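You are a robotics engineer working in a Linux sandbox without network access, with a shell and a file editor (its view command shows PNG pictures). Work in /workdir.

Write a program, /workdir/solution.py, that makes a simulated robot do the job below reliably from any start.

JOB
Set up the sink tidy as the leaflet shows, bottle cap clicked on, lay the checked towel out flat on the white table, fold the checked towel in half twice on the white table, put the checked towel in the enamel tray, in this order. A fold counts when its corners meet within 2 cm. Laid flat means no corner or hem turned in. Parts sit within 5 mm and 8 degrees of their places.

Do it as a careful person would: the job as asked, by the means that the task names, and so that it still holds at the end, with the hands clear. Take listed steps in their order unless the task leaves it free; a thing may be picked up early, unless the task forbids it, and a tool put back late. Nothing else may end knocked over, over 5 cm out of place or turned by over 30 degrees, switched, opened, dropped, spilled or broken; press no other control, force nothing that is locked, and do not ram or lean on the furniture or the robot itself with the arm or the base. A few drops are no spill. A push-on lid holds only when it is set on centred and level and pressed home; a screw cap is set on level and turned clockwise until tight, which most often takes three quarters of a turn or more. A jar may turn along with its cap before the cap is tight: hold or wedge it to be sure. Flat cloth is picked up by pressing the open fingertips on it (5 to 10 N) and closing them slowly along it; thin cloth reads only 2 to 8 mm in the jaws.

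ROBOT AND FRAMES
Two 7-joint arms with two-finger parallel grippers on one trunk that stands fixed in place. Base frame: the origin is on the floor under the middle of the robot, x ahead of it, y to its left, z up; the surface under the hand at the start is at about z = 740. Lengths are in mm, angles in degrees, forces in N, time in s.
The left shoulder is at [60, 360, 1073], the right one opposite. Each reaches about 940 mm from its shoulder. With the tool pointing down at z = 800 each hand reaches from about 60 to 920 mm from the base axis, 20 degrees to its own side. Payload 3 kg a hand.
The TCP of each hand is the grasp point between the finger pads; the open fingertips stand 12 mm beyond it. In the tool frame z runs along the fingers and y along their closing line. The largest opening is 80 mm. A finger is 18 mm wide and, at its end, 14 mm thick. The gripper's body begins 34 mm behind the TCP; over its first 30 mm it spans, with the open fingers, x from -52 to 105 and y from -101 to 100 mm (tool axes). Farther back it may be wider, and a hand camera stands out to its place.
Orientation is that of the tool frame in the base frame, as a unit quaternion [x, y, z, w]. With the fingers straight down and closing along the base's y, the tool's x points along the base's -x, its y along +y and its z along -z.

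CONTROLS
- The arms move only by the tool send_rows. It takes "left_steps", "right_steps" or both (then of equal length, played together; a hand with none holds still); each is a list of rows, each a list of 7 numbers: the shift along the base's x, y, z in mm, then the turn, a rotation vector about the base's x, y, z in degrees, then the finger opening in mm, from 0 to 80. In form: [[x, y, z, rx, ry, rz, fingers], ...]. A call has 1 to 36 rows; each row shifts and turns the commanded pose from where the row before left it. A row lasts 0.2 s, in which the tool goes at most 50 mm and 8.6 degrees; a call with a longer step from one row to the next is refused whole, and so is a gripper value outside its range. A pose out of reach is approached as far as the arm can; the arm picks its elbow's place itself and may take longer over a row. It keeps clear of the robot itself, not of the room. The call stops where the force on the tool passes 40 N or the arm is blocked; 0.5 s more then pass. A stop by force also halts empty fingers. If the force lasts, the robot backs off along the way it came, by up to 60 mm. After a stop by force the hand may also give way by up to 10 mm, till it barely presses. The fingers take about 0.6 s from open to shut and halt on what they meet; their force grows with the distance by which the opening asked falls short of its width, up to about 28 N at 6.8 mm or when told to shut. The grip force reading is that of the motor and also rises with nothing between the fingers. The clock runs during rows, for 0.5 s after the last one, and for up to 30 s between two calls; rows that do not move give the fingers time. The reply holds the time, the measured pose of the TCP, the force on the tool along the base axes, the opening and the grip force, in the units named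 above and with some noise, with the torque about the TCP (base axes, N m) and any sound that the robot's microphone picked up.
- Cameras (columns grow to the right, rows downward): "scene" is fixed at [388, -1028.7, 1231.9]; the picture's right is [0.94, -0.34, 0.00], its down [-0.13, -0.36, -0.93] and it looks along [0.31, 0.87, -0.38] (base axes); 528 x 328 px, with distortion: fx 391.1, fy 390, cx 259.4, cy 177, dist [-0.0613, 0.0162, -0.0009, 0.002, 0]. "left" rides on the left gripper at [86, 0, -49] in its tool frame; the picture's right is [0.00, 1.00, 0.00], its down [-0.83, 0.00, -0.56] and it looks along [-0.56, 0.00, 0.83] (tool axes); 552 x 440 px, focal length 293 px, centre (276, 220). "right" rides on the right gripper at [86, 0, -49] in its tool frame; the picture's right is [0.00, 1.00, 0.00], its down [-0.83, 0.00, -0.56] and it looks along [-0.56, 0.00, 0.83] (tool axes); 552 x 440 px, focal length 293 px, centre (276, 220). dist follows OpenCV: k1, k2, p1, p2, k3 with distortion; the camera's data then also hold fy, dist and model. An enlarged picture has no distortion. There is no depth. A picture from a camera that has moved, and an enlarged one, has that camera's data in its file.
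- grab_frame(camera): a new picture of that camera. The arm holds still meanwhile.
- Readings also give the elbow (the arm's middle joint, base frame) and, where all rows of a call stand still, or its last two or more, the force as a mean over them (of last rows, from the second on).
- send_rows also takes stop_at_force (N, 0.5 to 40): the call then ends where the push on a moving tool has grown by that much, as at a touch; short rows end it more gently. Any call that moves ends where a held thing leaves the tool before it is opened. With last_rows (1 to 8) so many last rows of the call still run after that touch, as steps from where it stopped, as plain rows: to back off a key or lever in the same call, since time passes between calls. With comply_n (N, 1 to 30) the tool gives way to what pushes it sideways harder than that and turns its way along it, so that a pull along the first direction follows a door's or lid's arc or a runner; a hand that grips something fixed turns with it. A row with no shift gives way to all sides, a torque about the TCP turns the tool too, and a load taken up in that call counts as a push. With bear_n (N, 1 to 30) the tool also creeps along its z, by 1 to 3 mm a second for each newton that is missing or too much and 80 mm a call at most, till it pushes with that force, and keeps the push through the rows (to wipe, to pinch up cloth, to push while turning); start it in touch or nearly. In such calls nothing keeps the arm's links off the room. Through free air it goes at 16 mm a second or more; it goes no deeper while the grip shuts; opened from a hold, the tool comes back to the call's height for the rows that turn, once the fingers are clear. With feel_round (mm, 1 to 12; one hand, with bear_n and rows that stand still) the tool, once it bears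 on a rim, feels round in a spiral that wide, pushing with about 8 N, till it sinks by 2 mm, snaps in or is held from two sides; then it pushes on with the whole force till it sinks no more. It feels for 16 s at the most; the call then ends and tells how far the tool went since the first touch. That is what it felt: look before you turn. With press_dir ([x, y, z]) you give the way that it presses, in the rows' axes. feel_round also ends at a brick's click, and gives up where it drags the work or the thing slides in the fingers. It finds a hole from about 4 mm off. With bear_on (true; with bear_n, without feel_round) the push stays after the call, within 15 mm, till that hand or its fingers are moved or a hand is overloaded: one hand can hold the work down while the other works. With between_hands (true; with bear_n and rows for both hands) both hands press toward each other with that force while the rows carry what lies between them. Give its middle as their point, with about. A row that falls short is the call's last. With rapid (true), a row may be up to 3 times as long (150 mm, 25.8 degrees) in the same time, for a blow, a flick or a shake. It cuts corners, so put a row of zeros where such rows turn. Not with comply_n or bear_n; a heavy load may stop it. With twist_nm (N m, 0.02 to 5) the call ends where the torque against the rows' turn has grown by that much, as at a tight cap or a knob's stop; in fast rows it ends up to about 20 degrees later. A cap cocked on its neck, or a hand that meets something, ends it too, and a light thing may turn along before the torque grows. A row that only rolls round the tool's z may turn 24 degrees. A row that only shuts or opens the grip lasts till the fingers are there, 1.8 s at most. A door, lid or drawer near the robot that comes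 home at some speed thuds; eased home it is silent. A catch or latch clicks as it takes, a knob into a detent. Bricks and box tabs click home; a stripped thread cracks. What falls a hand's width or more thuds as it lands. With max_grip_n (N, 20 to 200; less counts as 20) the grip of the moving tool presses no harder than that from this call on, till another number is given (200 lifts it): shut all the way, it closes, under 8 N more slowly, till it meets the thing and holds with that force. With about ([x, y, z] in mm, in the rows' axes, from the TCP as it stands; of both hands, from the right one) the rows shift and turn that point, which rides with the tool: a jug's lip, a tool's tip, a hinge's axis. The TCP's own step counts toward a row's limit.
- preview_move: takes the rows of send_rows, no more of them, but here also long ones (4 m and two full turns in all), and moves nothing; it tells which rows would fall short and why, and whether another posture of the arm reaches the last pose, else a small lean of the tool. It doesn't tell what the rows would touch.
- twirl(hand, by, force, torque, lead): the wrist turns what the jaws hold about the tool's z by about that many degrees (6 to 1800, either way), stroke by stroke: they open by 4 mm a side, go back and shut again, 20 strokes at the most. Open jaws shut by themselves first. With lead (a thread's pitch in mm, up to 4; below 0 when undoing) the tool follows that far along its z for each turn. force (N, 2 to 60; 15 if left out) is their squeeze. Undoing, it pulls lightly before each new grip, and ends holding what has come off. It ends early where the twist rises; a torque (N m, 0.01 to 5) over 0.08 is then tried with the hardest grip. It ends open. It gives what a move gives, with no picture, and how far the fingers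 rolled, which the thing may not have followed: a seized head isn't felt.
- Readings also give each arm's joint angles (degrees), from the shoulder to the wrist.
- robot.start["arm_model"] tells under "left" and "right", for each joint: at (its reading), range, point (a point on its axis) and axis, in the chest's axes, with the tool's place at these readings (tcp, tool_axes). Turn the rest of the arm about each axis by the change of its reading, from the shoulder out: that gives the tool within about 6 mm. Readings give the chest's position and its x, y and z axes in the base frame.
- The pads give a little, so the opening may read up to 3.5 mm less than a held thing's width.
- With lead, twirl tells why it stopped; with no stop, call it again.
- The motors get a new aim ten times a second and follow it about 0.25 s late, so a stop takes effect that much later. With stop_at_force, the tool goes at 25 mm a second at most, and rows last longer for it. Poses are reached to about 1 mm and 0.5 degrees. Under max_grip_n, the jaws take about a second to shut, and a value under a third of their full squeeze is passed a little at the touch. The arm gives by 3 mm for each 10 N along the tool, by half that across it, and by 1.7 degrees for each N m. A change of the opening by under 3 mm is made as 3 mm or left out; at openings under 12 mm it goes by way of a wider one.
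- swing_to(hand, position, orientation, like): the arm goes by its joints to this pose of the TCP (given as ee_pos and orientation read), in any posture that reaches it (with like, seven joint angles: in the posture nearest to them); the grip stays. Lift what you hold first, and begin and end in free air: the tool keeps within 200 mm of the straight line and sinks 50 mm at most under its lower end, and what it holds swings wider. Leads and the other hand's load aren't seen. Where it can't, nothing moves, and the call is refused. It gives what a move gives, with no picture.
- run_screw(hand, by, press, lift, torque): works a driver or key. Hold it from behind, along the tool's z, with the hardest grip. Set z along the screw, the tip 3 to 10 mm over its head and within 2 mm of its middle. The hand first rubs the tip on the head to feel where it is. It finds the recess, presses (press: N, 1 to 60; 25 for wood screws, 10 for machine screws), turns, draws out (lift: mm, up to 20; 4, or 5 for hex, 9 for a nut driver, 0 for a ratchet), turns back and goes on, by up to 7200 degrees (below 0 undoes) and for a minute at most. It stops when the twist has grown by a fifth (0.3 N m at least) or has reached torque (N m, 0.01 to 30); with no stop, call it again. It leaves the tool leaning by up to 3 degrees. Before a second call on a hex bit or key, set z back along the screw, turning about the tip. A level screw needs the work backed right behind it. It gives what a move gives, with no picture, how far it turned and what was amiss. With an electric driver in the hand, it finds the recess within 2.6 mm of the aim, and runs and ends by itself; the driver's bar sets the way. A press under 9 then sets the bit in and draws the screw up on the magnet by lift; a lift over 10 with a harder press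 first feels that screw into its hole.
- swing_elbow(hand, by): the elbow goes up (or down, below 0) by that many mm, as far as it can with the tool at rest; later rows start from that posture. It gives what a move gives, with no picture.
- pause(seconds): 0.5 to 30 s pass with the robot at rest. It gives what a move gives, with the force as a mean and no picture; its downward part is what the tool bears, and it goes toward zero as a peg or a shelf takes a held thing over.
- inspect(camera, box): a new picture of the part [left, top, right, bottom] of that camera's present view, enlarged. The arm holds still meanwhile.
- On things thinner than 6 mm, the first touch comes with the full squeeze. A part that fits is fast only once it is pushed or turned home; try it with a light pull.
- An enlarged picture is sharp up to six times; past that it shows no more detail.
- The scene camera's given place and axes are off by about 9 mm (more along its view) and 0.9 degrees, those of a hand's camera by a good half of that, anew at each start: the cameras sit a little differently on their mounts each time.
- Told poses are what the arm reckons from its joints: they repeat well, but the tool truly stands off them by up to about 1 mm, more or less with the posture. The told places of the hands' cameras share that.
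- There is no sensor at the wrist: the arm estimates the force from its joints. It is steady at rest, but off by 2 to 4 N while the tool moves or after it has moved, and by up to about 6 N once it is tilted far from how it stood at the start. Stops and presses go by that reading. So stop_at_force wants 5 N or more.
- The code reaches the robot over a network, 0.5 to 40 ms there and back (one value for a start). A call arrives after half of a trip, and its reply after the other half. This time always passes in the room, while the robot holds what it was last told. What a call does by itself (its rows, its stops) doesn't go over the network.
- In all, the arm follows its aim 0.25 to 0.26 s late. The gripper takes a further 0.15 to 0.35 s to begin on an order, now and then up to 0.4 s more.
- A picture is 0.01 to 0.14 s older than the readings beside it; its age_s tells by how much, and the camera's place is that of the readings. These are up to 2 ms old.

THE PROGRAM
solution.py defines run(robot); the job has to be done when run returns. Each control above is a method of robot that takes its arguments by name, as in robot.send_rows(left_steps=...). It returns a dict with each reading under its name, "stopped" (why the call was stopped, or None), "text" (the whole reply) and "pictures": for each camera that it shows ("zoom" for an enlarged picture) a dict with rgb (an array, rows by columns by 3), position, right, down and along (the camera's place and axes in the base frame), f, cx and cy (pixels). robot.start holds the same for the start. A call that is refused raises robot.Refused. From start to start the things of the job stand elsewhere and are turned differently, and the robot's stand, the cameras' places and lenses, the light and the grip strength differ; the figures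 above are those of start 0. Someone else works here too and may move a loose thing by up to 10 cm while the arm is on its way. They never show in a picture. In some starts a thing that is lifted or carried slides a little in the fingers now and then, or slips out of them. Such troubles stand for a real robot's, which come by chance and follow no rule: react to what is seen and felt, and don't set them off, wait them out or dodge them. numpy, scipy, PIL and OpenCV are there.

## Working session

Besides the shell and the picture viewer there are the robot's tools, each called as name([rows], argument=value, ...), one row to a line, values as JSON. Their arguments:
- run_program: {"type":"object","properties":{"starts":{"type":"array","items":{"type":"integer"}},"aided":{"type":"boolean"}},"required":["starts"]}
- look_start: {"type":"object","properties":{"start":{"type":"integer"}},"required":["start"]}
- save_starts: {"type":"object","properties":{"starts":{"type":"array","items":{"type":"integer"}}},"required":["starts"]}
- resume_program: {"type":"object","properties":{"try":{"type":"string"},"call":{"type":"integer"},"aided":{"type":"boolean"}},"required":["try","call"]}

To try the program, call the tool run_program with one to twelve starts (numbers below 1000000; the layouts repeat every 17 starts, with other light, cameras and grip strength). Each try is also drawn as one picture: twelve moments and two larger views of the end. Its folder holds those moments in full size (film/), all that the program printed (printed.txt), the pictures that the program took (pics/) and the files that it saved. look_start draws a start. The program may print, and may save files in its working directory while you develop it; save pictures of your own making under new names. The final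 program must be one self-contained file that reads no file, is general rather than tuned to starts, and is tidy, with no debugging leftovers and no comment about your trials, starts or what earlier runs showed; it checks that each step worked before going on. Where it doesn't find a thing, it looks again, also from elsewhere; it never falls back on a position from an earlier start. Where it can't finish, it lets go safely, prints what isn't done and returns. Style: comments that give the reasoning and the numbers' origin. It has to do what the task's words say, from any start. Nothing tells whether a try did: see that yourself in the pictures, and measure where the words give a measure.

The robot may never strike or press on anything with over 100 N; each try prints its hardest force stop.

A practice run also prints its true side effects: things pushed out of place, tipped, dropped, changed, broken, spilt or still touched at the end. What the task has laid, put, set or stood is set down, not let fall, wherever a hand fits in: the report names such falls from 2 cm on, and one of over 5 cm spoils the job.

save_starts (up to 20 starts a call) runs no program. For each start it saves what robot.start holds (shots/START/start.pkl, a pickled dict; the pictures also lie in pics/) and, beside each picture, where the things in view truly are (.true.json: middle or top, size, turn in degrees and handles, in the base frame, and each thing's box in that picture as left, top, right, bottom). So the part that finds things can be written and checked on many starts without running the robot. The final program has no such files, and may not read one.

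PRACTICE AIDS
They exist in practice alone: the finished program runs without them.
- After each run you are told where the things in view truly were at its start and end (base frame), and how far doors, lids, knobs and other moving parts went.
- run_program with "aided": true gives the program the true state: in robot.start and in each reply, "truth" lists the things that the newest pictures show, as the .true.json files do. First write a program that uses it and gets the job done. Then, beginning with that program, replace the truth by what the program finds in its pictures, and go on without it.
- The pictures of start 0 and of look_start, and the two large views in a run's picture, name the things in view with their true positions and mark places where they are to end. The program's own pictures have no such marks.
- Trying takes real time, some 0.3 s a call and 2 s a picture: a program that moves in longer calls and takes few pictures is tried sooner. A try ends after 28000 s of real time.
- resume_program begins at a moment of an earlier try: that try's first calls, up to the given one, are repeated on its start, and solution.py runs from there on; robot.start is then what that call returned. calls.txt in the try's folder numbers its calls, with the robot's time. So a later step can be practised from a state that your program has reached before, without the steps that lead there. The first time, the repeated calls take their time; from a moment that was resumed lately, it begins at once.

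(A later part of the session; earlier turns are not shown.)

```bash
cd /workdir; wc -l src/*.py; cat dev/mk.sh; cat src/a_head.py src/b_rig.py src/c1_shapes.py
```

```text
   51 src/a_head.py
  151 src/b_rig.py
  136 src/c1_shapes.py
  159 src/c2_view.py
  202 src/c3_find.py
   56 src/c4_cloth.py
   70 src/d_plan.py
  175 src/e_room.py
  260 src/f_tidy.py
  432 src/g_towel.py
   20 src/h_run.py
   55 src/z_dbg.py
 1767 total
#!/bin/bash
cd /workdir; F=""; for a in "$@"; do F="$F dev/$a.py"; done; cat src/[a-y]*.py src/z_dbg.py $F > solution.py; python3 -m py_compile solution.py; date
import itertools

import cv2
import numpy as np
from scipy import ndimage
from scipy.optimize import least_squares
from scipy.spatial.transform import Rotation

TABLE = 740.0
HANDS = ('left', 'right')
SHOULDER = {'left': np.array([60.0, 360.0]), 'right': np.array([60.0, -360.0])}
SHOULDER_HEIGHT = 1073.0
FINGERS_DOWN = Rotation.from_quat([0, 1, 0, 0])
UP = np.array([0, 0, 1.0, 0, 0, 0])
CAMERA_AT = np.array([86.0, 0.0, -49.0])
CAMERA_AXES = np.array([[0, 1, 0], [-0.8255, 0, -0.5644], [-0.5644, 0, 0.8255]]).T  # right, down, along


class GiveUp(Exception):
    """A step could not be done."""


def heading(degrees):
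    return np.array([np.cos(np.radians(degrees)), np.sin(np.radians(degrees))])


def bearing(vector):
    return np.degrees(np.arctan2(vector[1], vector[0]))


def wrap(angle, middle=0.0, period=360.0):
    """The angle, changed by whole periods to lie nearest to middle."""
    return (angle - middle + period / 2) % period - period / 2 + middle


def unit(vector):
    return vector / np.linalg.norm(vector)


def pose(xy, z, yaw, pitch=0.0, roll=0.0):
    return np.array([xy[0], xy[1], z, yaw, pitch, roll], float)


def at_height(at, z):
    return np.r_[at[:2], z, at[3:]]


def attitude(at):
    return Rotation.from_euler('ZYX', at[3:], degrees=True) * FINGERS_DOWN


class Rig:
    """The robot, with the newest readings and the pose each hand was last told."""

    def __init__(self, robot):
        self.robot = robot
        self.state = dict(robot.start)
        self.aim = {hand: self.measured(hand) for hand in HANDS}
        self.grip = {hand: min(80.0, self.width(hand)) for hand in HANDS}
        self.heard = ''

    def call(self, name, **arguments):
        reply = getattr(self.robot, name)(**arguments)
        self.state.update(reply)
        self.heard += reply.get('heard') or ''
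        if reply.get('heard'): log('   HEARD', reply['heard'])  #D
        return reply

    def measured(self, hand):
        at = np.array(self.state[hand + '_ee_pos'], float)
        turn = Rotation.from_quat(self.state[hand + '_orientation']) * FINGERS_DOWN.inv()
        yaw, pitch, roll = turn.as_euler('ZYX', degrees=True)
        return pose(at, at[2], wrap(yaw, middle_yaw(hand, at)), pitch, roll)

    def force(self, hand):
        return np.array(self.state[hand + '_wrist_force'], float)

    def width(self, hand):
        return self.state[hand + '_grip_width']

    def rows(self, legs, turn_step=8.2):
        """Rows along straight legs; a leg is a dict of goals by hand, with its step in mm a row."""
        hands = [hand for hand in HANDS if any(hand in leg for leg in legs)]
        at = {hand: self.aim[hand] for hand in hands}
        rows = {hand: [] for hand in hands}
        for leg in legs:
            way = {hand: leg.get(hand, at[hand]) - at[hand] for hand in hands}
            count = max(max(np.linalg.norm(w[:3]) / leg.get('step', 45), np.abs(w[3:]).sum() / turn_step, 1)
                        for w in way.values())
            count = int(np.ceil(count))
            for hand in hands:
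                for _ in range(count):
                    goal = at[hand] + way[hand] / count
                    turn = (attitude(goal) * attitude(at[hand]).inv()).as_rotvec(degrees=True)
                    rows[hand].append([float(v) for v in (*(goal - at[hand])[:3], *turn, self.grip[hand])])
                    at[hand] = goal
        for hand in hands:  # the arm follows late, and is to be at rest when the call returns
            rows[hand].append([0.0] * 6 + [self.grip[hand]])
        return rows, at

    def move(self, *legs, **options):
        """Runs the legs; returns why the motion ended early, or None."""
        rows, goals = self.rows(legs)
        stopped = None
        for first in range(0, len(next(iter(rows.values()))), 36):
            steps = {hand + '_steps': rows[hand][first:first + 36] for hand in rows}
            reply = self.call('send_rows', **steps, **options)
            stopped = reply['stopped'] or ('short' if 'short by' in reply['text'] else None)
            if stopped == 'short': log('   SHORT', np.round(list(goals.values())).tolist(), [l[:10] + l[62:150] for l in reply['text'].split('\n') if 'short' in l])  #D
            elif stopped and 'as was asked' not in stopped: log('   STOP', stopped[:90], np.round([self.measured(h) for h in goals]).tolist())  #D
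            if stopped:
                break
        misses = {hand: np.linalg.norm(self.measured(hand)[:3] - goal[:3]) for hand, goal in goals.items()}
        if stopped == 'short' and max(misses.values()) < 10:
            stopped = None
        for hand, goal in goals.items():
            self.aim[hand] = goal if misses[hand] < 6 and not stopped else self.measured(hand)
        return stopped

    def reaches(self, hand, poses):
        """Whether the arm could go through the poses; nothing moves."""
        rows = self.rows([{hand: at, 'step': 200} for at in poses], 40)[0][hand]
        try:
            text = self.robot.preview_move(**{hand + '_steps': rows})['text']
        except self.robot.Refused:
            return False
        log('   preview', len(rows), text[:200].replace('\n', ' '))  #D
        return 'short by' not in text

    def go(self, hand, goal, step=45, **options):
        return self.move({hand: goal, 'step': step}, **options)

    def shifted(self, hands, by, step=45):
        return {**{hand: self.aim[hand] + np.r_[by, 0, 0, 0] for hand in hands}, 'step': step}

    def shift(self, hands, by, step=45, **options):
        return self.move(self.shifted(hands, by, step), **options)

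    def swing(self, hand, goal):
        """Goes by the joints, to the posture with the elbow on top; tells whether there was a way."""
        try:
            self.call('swing_to', hand=hand, position=goal[:3].tolist(), like=upright_joints(hand, goal).tolist(),
                      orientation=attitude(goal).as_quat().tolist())
        except self.robot.Refused:
            log('   swing refused', hand, np.round(goal).tolist())  #D
            return False
        self.aim[hand] = goal if np.linalg.norm(self.measured(hand)[:3] - goal[:3]) < 6 else self.measured(hand)
        return True

    def unwind(self, hand):
        """Long runs of rows let the elbow drift sideways, toward the joints' stops; this sets it upright."""
        drift = np.array(self.state[hand + '_joint angles']) - upright_joints(hand, self.aim[hand])
        if np.abs(drift[[0, 2]]).max() > 22:
            self.swing(hand, self.aim[hand])

    def jaws(self, hands, opening, **options):
        self.grip.update({hand: float(opening) for hand in hands})
        steps = {hand + '_steps': [[0.0] * 6 + [float(opening)]] for hand in hands}
        return self.call('send_rows', **steps, **options)['stopped']

    def jaws_one_sided(self, hand, opening, still, pace):
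        """Works the jaws by pace mm a row while the hand follows, so that the finger on the side still stays where
        it is. The gripper answers about a row later than the arm, so one of them is given a row's start."""
        first = self.grip[hand]
        count = int(np.ceil(abs(opening - first) / pace))
        shares = np.clip(np.arange(count + 4) / count, 0, 1)
        later = np.r_[0, shares[:-1]]
        moves, widths = (shares, later) if opening < first else (later, shares)
        way = (first - opening) / 2 * still
        steps = [[*map(float, share * way), 0.0, 0.0, 0.0, 0.0, float(first + width * (opening - first))]
                 for share, width in zip(np.diff(moves), widths[1:])]
        stopped = self.call('send_rows', **{hand + '_steps': steps}, max_grip_n=200)['stopped']
        if stopped: log('   STOP one-sided', stopped[:90])  #D
        self.aim[hand] = self.measured(hand) if stopped else self.aim[hand] + np.r_[way, 0, 0, 0, 0]
        self.grip[hand] = float(opening)


def middle_yaw(hand, xy):
    """The yaw at the middle of the last joint's range (-209 to 119 degrees)."""
    return bearing(xy[:2] - SHOULDER[hand]) + (45 if hand == 'right' else -45)


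def wrist_of(hand, at):
    """The wrist from the shoulder. By the arm model it lies 210 mm behind the TCP and 88 mm to the near side."""
    axis = attitude(at).apply([0, 0, 1])
    arm = at[:3] - 210 * axis - np.r_[SHOULDER[hand], SHOULDER_HEIGHT]
    return arm - 88 * unit(arm - (arm @ axis) * axis)


def upright_joints(hand, at):
    """Roughly the joint angles for a pose with the elbow on top; the links are 327 and 393 mm long."""
    wrist = wrist_of(hand, at)
    span = np.clip(np.linalg.norm(wrist), 220, 715)
    shoulder = (np.degrees(np.arccos(wrist[2] / np.linalg.norm(wrist)))
                - np.degrees(np.arccos((327 ** 2 + span ** 2 - 393 ** 2) / (2 * 327 * span))) - 14.6)
    elbow = 26.8 + np.degrees(np.arccos((span ** 2 - 327 ** 2 - 393 ** 2) / (2 * 327 * 393)))
    lean = at[4] * np.cos(np.radians(at[3] - bearing(wrist)))
    mirror = 1 if hand == 'right' else -1
    return np.array([mirror * bearing(wrist), shoulder, 0, elbow, 0, 180 - shoulder - elbow + lean,
                     mirror * (bearing(wrist) - at[3])])


# A thing's place is (x, y, z of its foot, yaw, pitch, roll). Round things are given by their outline
# (radius, height) from the foot up, the others by length, width and height.
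PROFILES = {
    'cup': [(26.8, 0), (26.8, 66)],
    'brush': [(19.5, 0), (20, 16), (21, 34), (18, 37), (9, 46), (9, 72), (14.7, 84), (14.5, 95), (11, 100), (4, 101)],
    'bottle': [(26.3, 0), (26.5, 83.5), (10.7, 100), (10.7, 114)],
    'cap': [(14.4, 0), (14.6, 13), (13, 17), (4.5, 19), (4.5, 27)]}
BLOCKS = {'tidy': (156, 110, 32), 'sponge': (83, 22.4, 57), 'squeezed sponge': (83, 15, 57), 'tray': (232, 316, 26)}
HOLES, HOLE_RADIUS = ((-39, -16), (39, -16)), 28.0
CUP_BORE = 25.7
SLOT, SLOT_SIZE = (0, 36), (88, 25.5)
# From the leaflet, in its order: where each part's foot belongs in the tidy's frame, turned like the tidy. That puts
# the sponge's green side outward and the bottle's label to the front.
SEATS = {'sponge': (*SLOT, 6), 'cup': (*HOLES[0], 6), 'brush': (*HOLES[0], 10), 'bottle': (*HOLES[1], 6),
         'cap': (*HOLES[1], 106)}
# The seats that each part could drop into.
NESTS = {'sponge': ['sponge'], 'cup': ['cup', 'bottle'], 'brush': ['brush', 'bottle'], 'bottle': ['bottle'],
         'cap': ['cap']}
TABLE_TOP = np.array([0, 0, TABLE, 0, 0, 0])
LEAFLET_LEAN = 0.5  # mm back for each mm up


def axes_of(place):
    return Rotation.from_euler('ZYX', place[3:], degrees=True).as_matrix()


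def to_base(place, points):
    return points @ axes_of(place).T + place[:3]


def to_own(place, points):
    return (points - place[:3]) @ axes_of(place)


def in_tidy(tidy, seat):
    return np.r_[to_base(tidy, np.array(SEATS[seat], float)), tidy[3:]]


def grid(xs, ys, zs):
    return np.array(np.meshgrid(xs, ys, zs)).reshape(3, -1).T


def circle(count):
    return heading(np.arange(count) * 360 / count).T


def distance_to(name, place, points):
    """Signed distances of points from a thing."""
    x, y, up = np.moveaxis(to_own(place, points), -1, 0)
    if name in PROFILES:
        outline = np.array(PROFILES[name], float)
        chain = np.vstack([[0, 0], outline, [0, outline[-1, 1]]])
        out = np.hypot(x, y)
        gaps = []
        for (r, h), (dr, dh) in zip(chain, np.diff(chain, axis=0)):
            share = np.clip(((out - r) * dr + (up - h) * dh) / (dr * dr + dh * dh), 0, 1)
            gaps.append(np.hypot(out - r - share * dr, up - h - share * dh))
        inside = out < np.interp(up, outline[:, 1], outline[:, 0], left=0, right=0)
        return np.min(gaps, axis=0) * np.where(inside, -1, 1)
    if name == 'table':
        return up
    if name == 'leaflet':  # its place is the middle of its lower edge; an A3 sheet
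        beyond = np.array([np.abs(x) - 210, (LEAFLET_LEAN * up - y) * 0.9, up - 265])
    else:
        length, width, top = BLOCKS[name]
        beyond = np.array([np.abs(x) - length / 2, np.abs(y) - width / 2, np.abs(up - top / 2) - top / 2])
    return np.linalg.norm(np.maximum(beyond, 0), axis=0) + np.minimum(beyond.max(axis=0), 0)


def line_edge(start, end, margin):
    """Rows of (point, direction) along a straight edge, its ends left out."""
    start, end = np.array(start, float), np.array(end, float)
    length = np.linalg.norm(end - start)
    way = (end - start) / length
    return [np.r_[start + s * way, way] for s in np.arange(margin, length - margin + 0.1, max(3, length / 40))]


def ring_edge(middle, radius, height, directions):
    return [np.r_[middle + radius * d, height, -d[1], d[0], 0] for d in directions]


def frame_edges(middle, size, height):
    corners = [np.r_[np.add(middle, np.multiply(size, sign) / 2), height]
               for sign in ((-1, -1), (1, -1), (1, 1), (-1, 1))]
    return [row for k in range(4) for row in line_edge(corners[k - 1], corners[k], 4)]


def block_outline(size, eye, margin):
    """The edges of a box between a face that the eye sees and one that it does not."""
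    middle, half = np.array([0, 0, size[2] / 2]), np.array(size) / 2
    rows = []
    for along, a, b in ((0, 1, 2), (1, 2, 0), (2, 0, 1)):
        for sign_a, sign_b in ((-1, -1), (-1, 1), (1, -1), (1, 1)):
            if (sign_a * (eye - middle)[a] > half[a]) != (sign_b * (eye - middle)[b] > half[b]):
                ends = np.tile(half, (2, 1))
                ends[:, [a, b]] *= sign_a, sign_b
                ends[0, along] *= -1
                rows += line_edge(*(ends + middle), margin)
    return rows


def round_outline(profile, eye):
    """Where the lines of sight graze a turned thing: on its flanks, and on the rings where flanks meet."""
    outline = np.array(profile, float)
    steps = np.diff(outline, axis=0)
    normals = np.vstack([[0, -1], [unit(np.array([dh, -dr])) for dr, dh in steps], [0, 1]])
    rows = []
    for start, step, (out, up) in zip(outline, steps, normals[1:]):
        count = int(np.ceil(np.linalg.norm(step) / 4))
        for radius, height in start + np.outer((np.arange(count) + 0.5) / count, step):
            cosine = (radius - up * (eye[2] - height) / out) / max(np.hypot(*eye[:2]), 1e-6)
            for side in (-1, 1) if abs(cosine) < 1 else ():
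                d = heading(bearing(eye) + side * np.degrees(np.arccos(cosine)))
                rows.append(np.r_[radius * d, height, unit(np.r_[step[0] * d, step[1]])])
    for k, (radius, height) in enumerate(outline):
        around = circle(int(radius * 2.2))
        seen = [out * (around @ eye[:2] - radius) + up * (eye[2] - height) > 0 for out, up in normals[k:k + 2]]
        if normals[k + 1, 1] > normals[k, 1]:
            rows += ring_edge(np.zeros(2), radius, height, around[seen[0] != seen[1]])
    return rows


def edges_of(name, eye):
    """Rows of (point, direction), in the thing's frame, of the edges that show from the eye."""
    if name == 'tidy':
        length, width, top = BLOCKS[name]
        rows = frame_edges((0, 0), (length, width), top) + frame_edges(SLOT, SLOT_SIZE, top)
        rows += [row for hole in HOLES for row in ring_edge(np.array(hole), HOLE_RADIUS, top, circle(48))]
    elif name in BLOCKS:
        rows = block_outline(BLOCKS[name], eye, 25 if name == 'tray' else 5)
    else:
        rows = round_outline(PROFILES[name], eye)
    if name == 'cup':  # the rim's inner edge shows far better than its outer one
        top = PROFILES[name][-1][1]
        rows = [row for row in rows if row[2] < top] + ring_edge(np.zeros(2), CUP_BORE, top, circle(60))
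    return np.array(rows)
```

```bash
cd /workdir; cat src/c2_view.py src/c3_find.py
```

```text
def ramp(value, low, high):
    return np.clip((value - low) / (high - low), 0, 1)


def colour_maps(rgb, tone):
    """The bounds lie between the things' colours as measured under many lights."""
    smooth = cv2.GaussianBlur(rgb, (0, 0), 0.6)
    bright = smooth.sum(axis=2)
    white = np.median(smooth[bright >= np.percentile(bright, 70)], axis=0)
    red, green, blue = np.moveaxis(smooth / white, -1, 0)
    total = red + green + blue + 0.08
    warm, sunny = np.log((red + 0.04) / (green + 0.04)), np.log((green + 0.04) / (blue + 0.04))
    yellow = ramp(sunny - 3.3 * warm, 0.05, 0.2) * ramp(warm, -0.12, 0) * ramp(green - blue, 0.1, 0.2)
    grey = ramp(np.abs(warm) + np.abs(sunny), 0.35, 0.2)
    grain = tone.mean(axis=2) - cv2.GaussianBlur(tone.mean(axis=2), (0, 0), 2)
    grain = cv2.GaussianBlur(np.abs(grain), (0, 0), 1.5)
    maps = {'red': np.minimum(red - green, 2 * (red - green - 2 * (green - blue))) / total,
            'wood': ramp(red - blue, 0.15, 0.25) * ramp(sunny - warm, -0.02, 0.06) * (1 - yellow),
            'yellow': yellow,
            'green': ramp(-warm, 0.12, 0.3) * ramp(sunny, 0.02, 0.12),
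            'blue': ramp(-warm, 0.02, 0.07) * ramp(-sunny, 0.03, 0.09),
            'black': ramp(total / 3, 0.45, 0.3) * grey,
            'steel': ramp(grain - np.median(grain), 0.004, 0.03) * cv2.erode(grey, np.ones((5, 5), np.uint8)),
            'white': np.minimum(total / 3, 1)}
    return {name: values.astype(np.float32) for name, values in maps.items()}


class View:
    """A picture of a hand's camera."""

    def __init__(self, picture, opening, mount):
        self.rgb = picture['rgb'].astype(np.float32)
        self.focal, self.centre = picture['f'], np.array([picture['cx'], picture['cy']]) - 0.5
        self.told_eye = np.array(picture['position'], float)
        self.told_axes = np.array([picture['right'], picture['down'], picture['along']], float).T
        self.tone = np.log(cv2.GaussianBlur(self.rgb, (0, 0), 0.7) + 40)
        self.colours = {}
        self.correct(mount)
        self.free = self.outside_fingers(opening)

    def correct(self, mount):
        """The mount is the camera's true shift (mm) and turn (degrees) from its told place, in its own axes."""
        self.eye = self.told_eye + self.told_axes @ mount[:3]
        self.axes = self.told_axes @ Rotation.from_rotvec(mount[3:], degrees=True).as_matrix()

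    def project(self, points):
        seen = (points - self.eye) @ self.axes
        return seen[..., :2] / np.maximum(seen[..., 2:], 1) * self.focal + self.centre

    def rays(self, pixels):
        return np.c_[(pixels - self.centre) / self.focal, np.ones(len(pixels))] @ self.axes.T

    def outside_fingers(self, opening):
        free = np.ones(self.rgb.shape[:2], np.float32)
        free[:3] = free[-3:] = free[:, :3] = free[:, -3:] = 0
        for side in (-1, 1):
            finger = np.vstack([grid([-11, 11], side * (opening / 2 + np.array([-1.5, 17])), [13, -12]),
                                grid([-14, 14], side * (opening / 2 + np.array([6, 42])), [-36])])
            hull = self.project(((finger - CAMERA_AT) @ CAMERA_AXES) @ self.told_axes.T + self.told_eye)
            cv2.fillConvexPoly(free, cv2.convexHull(hull.astype(np.int32)), 0)
        return free

    def shows(self, points, things):
        """Which points are in the picture, and hidden neither by the fingers nor by the things."""
        shown = sample(self.free, self.project(points)[None])[0] > 0.99
        toward = self.eye - points
        toward /= np.linalg.norm(toward, axis=1, keepdims=True)
        sight = points[:, None] + toward[:, None] * np.arange(7, 150, 5)[:, None]
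        for name, (place, margin) in things.items():
            shown &= distance_to(name, place, sight).min(axis=1) > margin
        return shown

    def colour(self, name):
        """A map of how much each pixel has the named colour, with the table taken as white."""
        if not self.colours:
            self.colours = colour_maps(self.rgb, self.tone)
        return self.colours[name]

    def contrast(self, pixels, normals, brighter):
        """How sharply the colour changes across the normals; with brighter, only a change to a lighter one counts."""
        change = sample(self.tone, pixels + 0.6 * normals) - sample(self.tone, pixels - 0.6 * normals)
        return np.linalg.norm(np.maximum(change, 0) if brighter else change, axis=-1)


def sample(image, pixels):
    pixels = pixels.astype(np.float32)
    return cv2.remap(image, pixels[..., 0], pixels[..., 1], cv2.INTER_LINEAR)


def match_edges(view, name, things, span):
    """Pairs the thing's edge points with the picture's edges. A wide span looks for one shift of the whole
    outline, a narrow one searches across each edge. Gives rows of (own point, pixel, normal, contrast)."""
    place = things[name]
    edges = edges_of(name, to_own(place, view.eye))
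    points = to_base(place, edges[:, :3])
    shown = view.shows(points, {other: (at, -0.8 if other == name else 2) for other, at in things.items()})
    if shown.sum() < 8:
        return np.empty((0, 8))
    edges, points = edges[shown], points[shown]
    pixels = view.project(points)
    along = view.project(points + edges[:, 3:] @ axes_of(place).T) - pixels
    along /= np.linalg.norm(along, axis=1, keepdims=True) + 1e-9
    normals = along[:, ::-1] * [1, -1]
    normals *= np.sign(((pixels - view.project(place[:3])) * normals).sum(axis=1, keepdims=True) + 1e-9)
    brighter = name == 'tray'  # its dark wall has an inner edge as sharp as the outer one
    if span > 6:
        shifts = grid(*[np.arange(-span, span + 1)] * 2, [0])[:, :2]
        score = np.sqrt(view.contrast(pixels[:, None] + shifts, normals[:, None], brighter)).mean(axis=0)
        return np.c_[edges[:, :3], pixels + shifts[score.argmax()], normals, np.ones(len(pixels))]
    offsets = np.arange(-span - 0.5, span + 0.6, 0.5)
    across = pixels[:, None] + offsets[:, None] * normals[:, None]
    contrast = sum(view.contrast(across + k * along[:, None], normals[:, None], brighter)
                   for k in (-1.2, 0, 1.2)) / 3
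    before, at, after = contrast[:, :-2], contrast[:, 1:-1], contrast[:, 2:]
    peaks = np.where((at > before) & (at >= after), at * np.exp(-(offsets[1:-1] / span) ** 2), 0)
    best = np.arange(len(peaks)), peaks.argmax(axis=1)
    fine = 0.25 * (before - after)[best] / np.minimum((before - 2 * at + after)[best], -1e-6)
    found = pixels + (offsets[1:-1][best[1]] + np.clip(fine, -0.3, 0.3))[:, None] * normals
    return np.c_[edges[:, :3], found, normals, np.where(peaks[best] > 0, at[best], 0)]


def fit_together(things, free, views, spans, mount=None):
    """Fits the free components of the things' places to the edges in the views, and the camera's mount if one is
    given (it is changed in place). Gives the places and, by name, the share of the outline that was met."""
    things = {name: place.copy() for name, place in things.items()}
    slots = [(name, k) for name in free for k in free[name]]
    for span in spans:
        matches = [(name, view, match_edges(view, name, things, span)) for name in free for view in views]
        weights = np.minimum(np.concatenate([rows[:, 7] for _, _, rows in matches]) / 0.25, 1)
        if len(weights) < 15:
            return things, dict.fromkeys(free, 0.0)
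        first = np.array([things[name][k] for name, k in slots])

        def misses(values):
            for (name, k), value in zip(slots, values):
                things[name][k] = value
            if mount is not None:
                mount[:] = values[len(slots):]
                for view in views:
                    view.correct(mount)
            return np.concatenate([((view.project(to_base(things[name], rows[:, :3])) - rows[:, 3:5]) * rows[:, 5:7])
                                   .sum(axis=1) for name, view, rows in matches])

        def cost(values):
            miss = misses(values)
            # The small terms hold what the pictures leave open; mounts are off by about 3 mm and 0.3 degrees.
            return np.r_[weights * miss / (1 + (miss / (0.25 * span)) ** 2) ** 0.25,
                         (values[:len(slots)] - first) * 0.02,
                         values[len(slots):] / np.repeat([3, 0.3], 3) if mount is not None else []]

        miss = misses(least_squares(cost, np.r_[first, mount if mount is not None else []], max_nfev=15).x)
    met = (np.abs(miss) < 1.3) & (weights > 0.25)
    owner = np.concatenate([[name] * len(rows) for name, _, rows in matches])
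    return things, {name: met[owner == name].sum() / max((owner == name).sum(), 15) for name in free}


def fit(name, place, views, others, free, spans=(9, 4, 2.5, 2), mount=None):
    things, met = fit_together({**others, name: place}, {name: free}, views, spans, mount)
    return things[name], met[name]
def rings(*sizes):
    """Points on level rings, each given by radius and height."""
    return np.vstack([np.c_[radius * circle(10), np.full(10, height)] for radius, height in sizes])


def printed(*spots):
    """Points on the leaflet, each given by its distance to the right and its height."""
    return np.array([(right, LEAFLET_LEAN * up, up) for right, up in spots])


def around(length, width, height):
    return np.vstack([grid([-length / 2, length / 2], width * np.array([-0.3, 0, 0.3]), [height]),
                      grid(length * np.array([-0.35, -0.12, 0.12, 0.35]), [-width / 2, width / 2], [height])])


# Where a thing shows a colour (weight above 0) and where, beside it, that colour has ended (below 0).
MARKS = {
    'tidy': [('wood', 1, np.vstack([around(144, 100, 32), grid([0], [-20, 10], [32])])), ('wood', -1, around(182, 136, 20))],
    'tray': [('blue', 1, around(205, 290, 15)), ('blue', -1, around(262, 346, 15))],
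    'sponge': [('yellow', 0.75, grid([-34, -12, 12, 34], [-4], [35, 55])), ('green', 0.25, grid([-30, 0, 30], [9], [55])),
               ('yellow', -1, around(108, 44, 45))],
    'cup': [('steel', 0.6, rings((26, 66))), ('steel', 0.4, rings((20, 40), (20, 54))),
            ('steel', -0.8, rings((44, 30), (42, 66)))],
    'brush': [('wood', 1, rings((12, 30), (3, 60), (8, 88))), ('wood', -1, rings((36, 30), (32, 85)))],
    'bottle': [('green', 1, rings((16, 15), (18, 82), (5, 108))), ('green', -1, rings((42, 25), (40, 80)))],
    'cap': [('black', 1, rings((9, 8), (2, 20))), ('black', -1, rings((25, 10)))],
    'leaflet': [('wood', 0.5, printed((110, 40), (150, 38), (190, 38), (112, 82), (188, 82), (150, 65), (15, 60), (50, 50),
                                      (78, 50), (-150, 170), (-175, 175), (-120, 175))),
                ('green', 0.35, printed((-137, 78), (-137, 50), (-50, 22), (65, 78), (186, 55))),
                ('black', 0.15, printed((-50, 63), (-14, 115))),
                ('white', 0.5, printed((150, 22), (150, 100), (100, 40), (40, 25), (-95, 75), (-10, 70), (-175, 100))),
                ('white', -0.5, printed((110, 60), (190, 75), (60, 45), (-137, 75), (-50, 63), (65, 78)))]}
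# The pitch and roll at which a fallen part lies, or leans on something; the cap also rests on its spout.
FALLEN = {'sponge': [(0, -90), (0, -45), (0, 45), (0, 90), (30, 0), (90, 0)], 'cup': [(0, 30), (0, 60), (0, 90)],
          'brush': [(0, 30), (0, 60), (0, 94)], 'bottle': [(0, 30), (0, 60), (0, 90)], 'cap': [(0, 90), (0, 132)]}


def hull_of(name):
    """Points on a thing's surface, in its own frame."""
    if name in PROFILES:
        return rings(*PROFILES[name], *[(PROFILES[name][0][0], up) for up in np.arange(20, PROFILES[name][1][1], 20)])
    length, width, top = BLOCKS[name]
    return grid(np.linspace(-length, length, 5) / 2, [-width / 2, width / 2], [0, top])


def middle_of(name):
    return np.array([0, 0, 0 if name == 'leaflet' else hull_of(name)[:, 2].max() / 2])


def tilt_of(place):
    return np.degrees(np.arccos(np.clip(axes_of(place)[2, 2], -1, 1)))


def resting(name, spots, turn, tidy=None):
    """The places of a thing that is turned so and rests on the table or the tidy, its middle over each of the spots."""
    axes = axes_of(np.r_[0, 0, 0, turn])
    feet = np.c_[spots - (axes @ middle_of(name))[:2], np.full(len(spots), TABLE)]
    if name != 'leaflet':
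        hull = hull_of(name) @ axes.T
        ground = np.zeros((len(spots), len(hull)))
        if tidy is not None:
            over = np.abs(to_own(tidy, feet[:, None] + hull)[..., :2]) < np.divide(BLOCKS['tidy'][:2], 2)
            ground += BLOCKS['tidy'][2] * over.all(axis=2)
        feet[:, 2] += (ground - hull[:, 2]).max(axis=1)
    return np.c_[feet, np.tile(turn, (len(spots), 1))]


def likeness(name, places, views):
    """How well the views show the thing's colours, for places that are all turned alike: 1 at best, 0 for none."""
    score = 0
    for colour, weight, marks in MARKS[name]:
        points = places[:, None, :3] + marks @ axes_of(places[0]).T
        shown, found = 0.2, 0
        for view in views:
            pixels = view.project(points)
            free = sample(view.free, pixels)
            shown, found = shown + free.mean(axis=1), found + (free * sample(view.colour(colour), pixels)).mean(axis=1)
        score = score + weight * found / shown
    return score


def search(name, views, spots, turns, count, tidy=None):
    """The likeliest places of a thing that differ from each other, with their likeness, the best first."""
    places = np.array([resting(name, spots, turn, tidy) for turn in turns])
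    scores = np.array([likeness(name, alike, views) for alike in places])
    found = []
    for _ in range(count):
        turn, spot = np.unravel_index(scores.argmax(), scores.shape)
        found.append((places[turn, spot], scores[turn, spot]))
        alike = np.abs(wrap(turns - turns[turn])).max(axis=1) < 35
        scores[np.ix_(alike, np.linalg.norm(spots - spots[spot], axis=1) < 25)] = -np.inf
    return found


def plan_grid(low, high, step):
    return grid(*[np.arange(a, b + 1, step) for a, b in zip(low, high)], [0])[:, :2]


def table_edge(views, axis, across, along):
    """Where, of the values across on that axis, the dark floor gives way to the white table; None if nowhere."""
    plan = np.meshgrid(across, along, indexing='ij')
    points = np.dstack([plan[axis], plan[1 - axis], np.full(plan[0].shape, TABLE)])
    steps, shown = 0, 8
    for view in views:
        pixels = view.project(points)
        white, free = sample(view.colour('white'), pixels), sample(view.free, pixels) > 0.99
        both = free[4:] & free[:-4]
        steps, shown = steps + ((white[4:] - white[:-4]) * both).sum(axis=1), shown + both.sum(axis=1)
    steps = ndimage.gaussian_filter1d(steps / shown, 1)
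    log('    edge', across[2 + steps.argmax()], round(float(steps.max()), 2))  #D
    return across[2 + steps.argmax()] if steps.max() > 0.08 else None


def label_yaw(place, views, others):
    """The yaw of the bottle, whose label covers 130 degrees about its own -y, and the votes by which that beats any
    yaw more than 7 degrees off. The lead is next to nothing unless an end of the label was seen."""
    angles = np.arange(0, 360, 2)
    normals = np.c_[heading(angles).T, np.zeros(len(angles))]
    votes = np.zeros(len(angles))
    for view in views:
        for height in (41, 55, 69):
            points = place[:3] + 26.5 * normals + [0, 0, height]
            toward = view.eye - points
            distance = np.linalg.norm(toward, axis=1)
            facing = np.maximum((toward * normals).sum(axis=1) / distance - 0.15, 0) * 200 / distance
            green = sample(view.colour('green'), view.project(points)[None])[0]
            votes += (0.5 - green) * facing * view.shows(points, {name: (at, 2) for name, at in others.items()})
    scores = ndimage.uniform_filter1d(votes, 65, mode='wrap') * 65
    best = scores.argmax()
    beside = np.abs(wrap(angles - angles[best])) > 7
    log('   label', wrap(angles[best] + 90), round(scores[best] - scores[beside].max(), 2), W['bottle'][3] if 'bottle' in W else '')  #D
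    return angles[best] + 90.0, scores[best] - scores[beside].max()


def facing(name, place, views):
    """Half a turn leaves the sponge's outline as it is, so only its colours tell which side is the green one."""
    twins = [place, place * [1, 1, 1, 1, -1, -1] + [0, 0, 0, 180, 0, 0]] if name == 'sponge' else [place]
    return max(twins, key=lambda twin: likeness(name, twin[None], views)[0])


def loose(name):
    """The components of an upright thing's place that its outline tells."""
    return (0, 1, 3) if name in BLOCKS else (0, 1)


def rated(name, place, views, others, free, granted=0):
    """A fit, after its merit: how well the colours and the edges agree with it. Above 1 it is the thing."""
    place, met = fit(name, place, views, others, free)
    place = facing(name, place, views)
    return max(likeness(name, place[None], views)[0], granted) + met - (met < 0.5) / 2, place


def tumbled(name, place, views, others):
    """Fits a part that may lie in any way. A fit finds only the nearest match, so it is begun again and again from
    the best place so far, tipped at random about a point of the part. Under 9 degrees of tilt the part stands."""
    merit, place = rated(name, place, views, others, range(6))
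    chance = np.random.default_rng(0)
    for _ in range(24):
        pivot = to_base(place, chance.uniform(0, 2) * middle_of(name))
        tip = Rotation.from_rotvec(chance.normal(0, 14, 3), degrees=True)
        turn = (tip * Rotation.from_matrix(axes_of(place))).as_euler('ZYX', degrees=True)
        trial = np.r_[pivot + tip.apply(place[:3] - pivot), turn]
        merit, place = max((merit, place), rated(name, trial, views, others, range(6)), key=lambda pair: pair[0])
    if tilt_of(place) < 9:
        return rated(name, np.r_[place[:4], 0, 0], views, others, (*loose(name), 2))
    return merit - 0.1, place  # a fit that is free to tilt always meets a little more


def locate(name, views, others, low, high, fallen=False):
    """The place of a thing whose middle lies between low and high, or None. The colours name a few places, and the
    edges decide between them. A part that may have fallen is also sought lying, leaning, and on or in the tidy."""
    tidy = others['tidy'] if fallen else None
    spots = plan_grid(low, high, {'tidy': 10, 'tray': 16, 'sponge': 6}.get(name, 7 if fallen else 4))
    for other, place in others.items():
        if not (fallen and other == 'tidy'):
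            spots = spots[distance_to(other, place, np.c_[spots, np.full(len(spots), TABLE + 15)]) > 8]
    if not len(spots):
        return None

    def guesses(rests, count):
        turns = [(yaw, *rest) for rest in rests for yaw in (range(0, 360, 15) if name in BLOCKS or any(rest) else [0])]
        return [place for place, like in search(name, views, spots, np.array(turns, float), count, tidy) if like > 0.2]

    fits = [rated(name, place, views, others, loose(name)) for place in guesses([(0, 0)], 4)]
    if fallen:
        # In the tidy most of a part's colour is hidden, so it is taken for granted.
        fits += [rated(name, in_tidy(tidy, seat), views, others, loose(name), 0.4) for seat in NESTS[name]]
        lying = [rated(name, place, views, others, range(6)) for place in guesses(FALLEN[name], 12)]
        fits += [tumbled(name, place, views, others) for _, place in sorted(lying, key=lambda pair: pair[0])[-3:]]
    merit, place = max(fits + [(1.0, None)], key=lambda pair: pair[0])
    log('   ', name, *[f'{m:.2f} {p.round().astype(int).tolist()}' for m, p in sorted(fits, key=lambda pair: -pair[0])[:3]])  #D
    return place


def locate_leaflet(views, front):
    """It stands at the back of the table, roughly facing the robot. Two rounds, the second finer."""
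    place = np.array([front + 470, -250, TABLE, -90, 0, 0.0])
    for span, step, turn in (((140, 300), 10, 30), ((12, 12), 3, 6)):
        turns = np.array([(place[3] + yaw, 0, 0) for yaw in np.linspace(-turn, turn, 13)])
        place, like = search('leaflet', views, plan_grid(place[:2] - span, place[:2] + span, step), turns, 1)[0]
    log('    leaflet', place.round().tolist(), round(float(like), 2))  #D
    return place if like > 0.45 else None
```

```bash
cd /workdir; cat src/d_plan.py src/e_room.py
```

```text
def hand_points(opening):
    """Points on the lower side of the fingers, the body, the camera and the wrist, in the tool frame."""
    half = opening / 2
    return np.vstack([
        grid([-9, 0, 9], [-half - 14, -half, half, half + 14], [12]),
        grid([-10, 10], [-half - 26, half + 26], [-14]),
        grid(np.linspace(-42, 36, 7), np.linspace(-101, 101, 17), [-34]),
        grid([-52, 36], np.linspace(-104, 104, 9), [-64, -110]),
        grid(np.linspace(48, 105, 6), [-20, 0, 20], [-34, -64]),
        *[np.c_[62 * circle(12), np.full(12, z)] for z in (-150, -200, -250)]])


WRIST_POINTS = np.c_[120 * circle(12), np.full(12, -210)]  # the wrist's joints stand out this far, to any side


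def in_tool(at, points):
    return attitude(at).inv().apply(points - at[:3])


def clearance(poses, points, things):
    """The least distance of tool-frame points from the things, for each of the poses."""
    poses = np.atleast_2d(poses)
    turned = (Rotation.from_euler('ZYX', poses[:, 3:], degrees=True) * FINGERS_DOWN).as_matrix()
    placed = points @ turned.transpose(0, 2, 1) + poses[:, None, :3]
    return np.min([distance_to(name, place, placed).min(axis=1) for name, place in things.items()]
                  + [np.full(len(poses), np.inf)], axis=0)


def in_reach(hand, at, spare=0):
    """The elbow must be neither stretched nor folded up, and the last joint off its stops."""
    return 250 < np.linalg.norm(wrist_of(hand, at)) < 698 - spare and abs(at[3] - middle_yaw(hand, at)) < 160


def may_tip(hand, at):
    """Whether a strongly pitched hand reaches. With the wrist far outward the forearm would dip to the table."""
    return in_reach(hand, at, 20) and at[4] * np.cos(np.radians(at[3] - bearing(at[:2] - SHOULDER[hand]))) < 42


def leaned(hand, at):
    """The pose, with the fingers tipped toward or away from the shoulder as far as reaching it takes."""
    turn = heading(bearing(at[:2] - SHOULDER[hand]) - at[3])
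    for lean in sorted(range(-40, 41, 4), key=abs):
        tipped = at + np.r_[0, 0, 0, 0, -lean * turn[0], lean * turn[1]]
        if in_reach(hand, tipped):
            return tipped
    return at


def viewpoint(hand, target, distance, yaw, pitches, things):
    """A pose whose camera has the target in the middle of the part of its picture that is above the fingers."""
    sight = CAMERA_AT + distance * CAMERA_AXES @ unit(np.array([0, -0.22, 1]))
    for pitch in pitches:
        at = pose((0, 0), 0, yaw, pitch)
        at[:3] = target - attitude(at).apply(sight)
        if in_reach(hand, at, 20) and clearance(at, hand_points(80), things)[0] > 18:
            return at
    return None


def overlook(hand, corners, yaw):
    """The pose in reach whose camera is nearest to the corners and has them all in its picture, above the fingers."""
    def merit(at):
        seen = (in_tool(at, corners) - CAMERA_AT) @ CAMERA_AXES
        across, down = 293 * seen[:, :2].T / seen[:, 2]
        spare = np.min([276 - np.abs(across), 220 + down, 70 - down])  # pixels; the fingers begin 70 below the centre
        return 10 * min(spare, 18) - np.linalg.norm(seen, axis=1).max()

    poses = (pose((x, corners[:, 1].mean()), z, yaw, pitch) for x in range(400, 780, 30)
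             for z in range(960, 1260, 30) for pitch in range(-2, 35, 6))
    return max((at for at in poses if in_reach(hand, at, 20)), key=merit)
# For the left and the right hand: high enough to clear the leaflet, and together they show the whole table.
SURVEY = [(pose((480, 380), 1150, 0, 16), pose((470, -340), 1150, 0, 16)),
          (pose((660, 300), 1130, 0, 12), pose((690, -260), 1130, 0, 12)),
          (pose((560, 560), 1130, -70, 14), pose((680, -450), 1130, 30, 12)),
          (pose((560, 200), 1130, -160, 16), pose((520, -300), 1140, 160, 14))]


class Room:
    """What is known of the table and the things on it, and ways that keep clear of them."""

    def __init__(self, robot):
        self.rig = Rig(robot)
        self.mount = {hand: np.zeros(6) for hand in HANDS}
        self.things = {}
        self.seated = []  # the parts that sit in the tidy
        self.front = self.right = None  # x of the table's front edge, y of its right one
        self.towel = None  # its middle
        self.park = {'left': pose((440, 620), 1020, -45), 'right': pose((480, -380), 1060, 45)}

    def others(self, *names):
        return {name: place for name, place in self.things.items() if name not in names}

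    def look(self, hand):
        picture = self.rig.call('grab_frame', camera=hand)['pictures'][hand]
        keep(self.rig, picture)  #D
        return View(picture, self.rig.width(hand), self.mount[hand])

    def way(self, hand, goal):
        """The corners of the lowest way to the goal that clears the things: up, across and down."""
        start = self.rig.aim[hand]
        points = hand_points(max(self.rig.grip[hand], 40))
        for level in max(min(start[2], goal[2]), 830) + np.arange(0, 300, 15):
            ends = [at if at[2] >= level else leaned(hand, at_height(at, level)) for at in (start, goal)]
            if clearance(np.linspace(*ends, 14)[1:-1], points, self.things).min() > 20:
                break
        return [*ends, goal]

    def travel(self, goals):
        """Takes empty hands to their goals. Where the arms hinder each other or the joints wind up, each goes alone."""
        rig = self.rig
        ways = {hand: self.way(hand, goal) for hand, goal in goals.items()}
        if rig.move(*[{hand: ways[hand][k] for hand in goals} for k in range(3)]):
            for hand, goal in [*goals.items()] * 2:
                rig.unwind(hand)
                if np.abs(rig.aim[hand] - goal).max() > 3 and rig.move(*[{hand: at} for at in self.way(hand, goal)]):
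                    if min(rig.aim[hand][2], goal[2]) > 1000:  # a swing may sag by 50 mm
                        rig.swing(hand, goal)
        for hand in goals:
            if rig.aim[hand][2] > 850:
                rig.unwind(hand)
        return all(np.abs(rig.aim[hand] - goal).max() < 12 for hand, goal in goals.items())

    def withdraw(self):
        """What is still held is lowered till it touches; then the jaws open, and the hands go up and aside."""
        rig = self.rig
        holding = [hand for hand in HANDS if rig.grip[hand] == 0 and rig.width(hand) > 0.9]
        if holding:
            rig.move({**{hand: at_height(rig.aim[hand], TABLE + 24) for hand in holding}, 'step': 10}, stop_at_force=8)
        rig.jaws(HANDS, 76, max_grip_n=200)
        rig.move({hand: at_height(rig.aim[hand], max(rig.aim[hand][2], 900)) for hand in HANDS})
        self.travel(self.park)

    def orbit(self, hand, target, distance, count, pitches=(0, 15, -12, 30, 42)):
        """Yields views of the target from so many sides."""
        yaws = middle_yaw(hand, target) + np.arange(-135, 136, 15)
        poses = [viewpoint(hand, target, distance, yaw, pitches, self.things) for yaw in yaws]
        poses = [at for at in poses if at is not None]
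        if poses and abs(poses[-1][3] - self.rig.aim[hand][3]) < abs(poses[0][3] - self.rig.aim[hand][3]):
            poses.reverse()
        self.rig.grip[hand] = 80.0
        for k in np.unique(np.linspace(0, len(poses) - 1, count).round()) if poses else []:
            self.travel({hand: poses[int(k)]})
            yield self.look(hand)

    def far_views(self, shift=0):
        views = {hand: [] for hand in HANDS}
        self.rig.grip.update(left=80.0, right=80.0)
        for poses in SURVEY:
            self.travel({hand: at + np.r_[-shift, shift, np.zeros(4)] for hand, at in zip(HANDS, poses)})
            for hand in HANDS:
                views[hand].append(self.look(hand))
        return views

    def area(self, name):
        """The corners of the part of the table where the thing can be."""
        if name == 'tray':
            return np.array([[self.front + 80, 100], [self.front + 620, 900]])
        return np.array([[self.front + 12, self.right + 12], [self.things['leaflet'][0] + 50, 100]])

    def find_table(self, views):
        self.front = table_edge(views, 0, np.arange(150, 600, 1.5), np.arange(-480, -100, 20))
        if self.front is None:
            return False
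        self.right = table_edge(views, 1, np.arange(-800, -400, 1.5), self.front + np.arange(20, 400, 20))
        leaflet = locate_leaflet(views, self.front)
        self.things = {} if leaflet is None else {'leaflet': leaflet}
        return self.right is not None and leaflet is not None

    def calibrate(self, hand, name, far, distance):
        """Finds a big thing and circles it. Seen from all sides, near and far, its edges tell both where it is and
        how the camera really sits. The near views are added to the far ones."""
        turns = np.array([(yaw, 0.0, 0.0) for yaw in range(0, 180, 10)])
        place, like = search(name, far, plan_grid(*self.area(name), 10), turns, 1)[0]
        near = list(self.orbit(hand, place[:3] + [0, 0, 30], distance, 4)) if like > 0.4 else []
        if len(near) < 3:
            return False
        fits = []
        for turn in (0, 180):  # the colours do not tell the tidy's front from its back
            mount = self.mount[hand].copy()
            for view in near:
                view.correct(mount)
            fits.append((*fit(name, place + [0, 0, 0, turn, 0, 0], near, {}, (0, 1, 3), (16, 9, 4, 2.5, 2), mount), mount))
        place, _, mount = max(fits, key=lambda result: result[1])
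        far += near
        for view in far:
            view.correct(mount)
        place, met = fit(name, place, far, self.others(name), (0, 1, 3), (9, 4, 2.5, 2, 2), mount)
        log('   calibrated', name, round(float(like), 2), [round(f[1], 2) for f in fits], round(met, 2), mount.round(1))  #D
        if met > 0.72:
            self.things[name], self.mount[hand] = place, mount
        return met > 0.72

    def survey(self):
        for shift in (0, 35, -35):
            views = self.far_views(shift)
            if (self.find_table(views['right']) and self.calibrate('right', 'tidy', views['right'], 240)
                    and self.calibrate('left', 'tray', views['left'], 350)):
                break
        else:
            raise GiveUp('the table, the leaflet, the tidy or the tray is not to be seen')
        self.front = table_edge(views['right'], 0, self.front + np.arange(-30, 30), np.arange(-480, -100, 20)) or self.front
        cloth = max((Cloth(view) for view in views['left'][:len(SURVEY)]), key=lambda cloth: cloth.area)
        self.towel = cloth.middle if cloth.area else np.array([self.front + 250, 50])
        order = ('bottle', 'sponge', 'brush', 'cap', 'cup')  # the plainest first, for each rules its place out
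        for name in order:
            place = locate(name, views['right'], self.things, *self.area(name))
            if place is not None:
                self.things[name] = place
        for name in order:
            if name not in self.things:
                self.find(name, self.area(name).mean(axis=0))
        errors(self)  #D

    def find(self, name, near):
        """Looks for a thing that has been moved or has fallen: first around a point, then all over the table, and
        at last from close by. What sits in the tidy has gone along with it."""
        hand = 'left' if name == 'tray' else 'right'
        riders = self.seated if name == 'tidy' else []
        others, fallen = self.others(name, *riders), name in FALLEN
        low, high = self.area(name)
        views = list(self.orbit(hand, np.r_[near, TABLE + 30], 400, 3))
        place = locate(name, views, others, np.maximum(low, near - 170), np.minimum(high, near + 170), fallen)
        if place is None:
            place = locate(name, self.far_views(20)[hand], others, low, high, fallen)
        if place is None:
            raise GiveUp(f'the {name} is not to be found')
        for part in riders:
            self.things[part] = np.r_[to_base(place, to_own(self.things[name], self.things[part][:3])), place[3:]]
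        self.things[name] = place
        if name != 'tray':
            middle = to_base(place, middle_of(name))
            views = list(self.orbit(hand, middle, 230, 3))
            closer = locate(name, views, self.others(name), middle[:2] - 21, middle[:2] + 21, fallen)
            self.things[name] = place if closer is None else closer
        errors(self, name)  #D

    def confirm(self, name, views):
        """Whether the views show the thing within a few mm of where it was thought; its place is refined."""
        before = self.things[name]
        place, met = fit(name, before, views, self.others(name), loose(name), (12, 5, 2.5, 2))
        log('   confirm', name, (place - before)[[0, 1, 3]].round(1).tolist(), round(met, 2), round(float(likeness(name, place[None], views)[0]), 2))  #D
        if met < 0.5 or np.linalg.norm(place[:2] - before[:2]) > 12:
            return False
        self.things[name] = place
        return True
```

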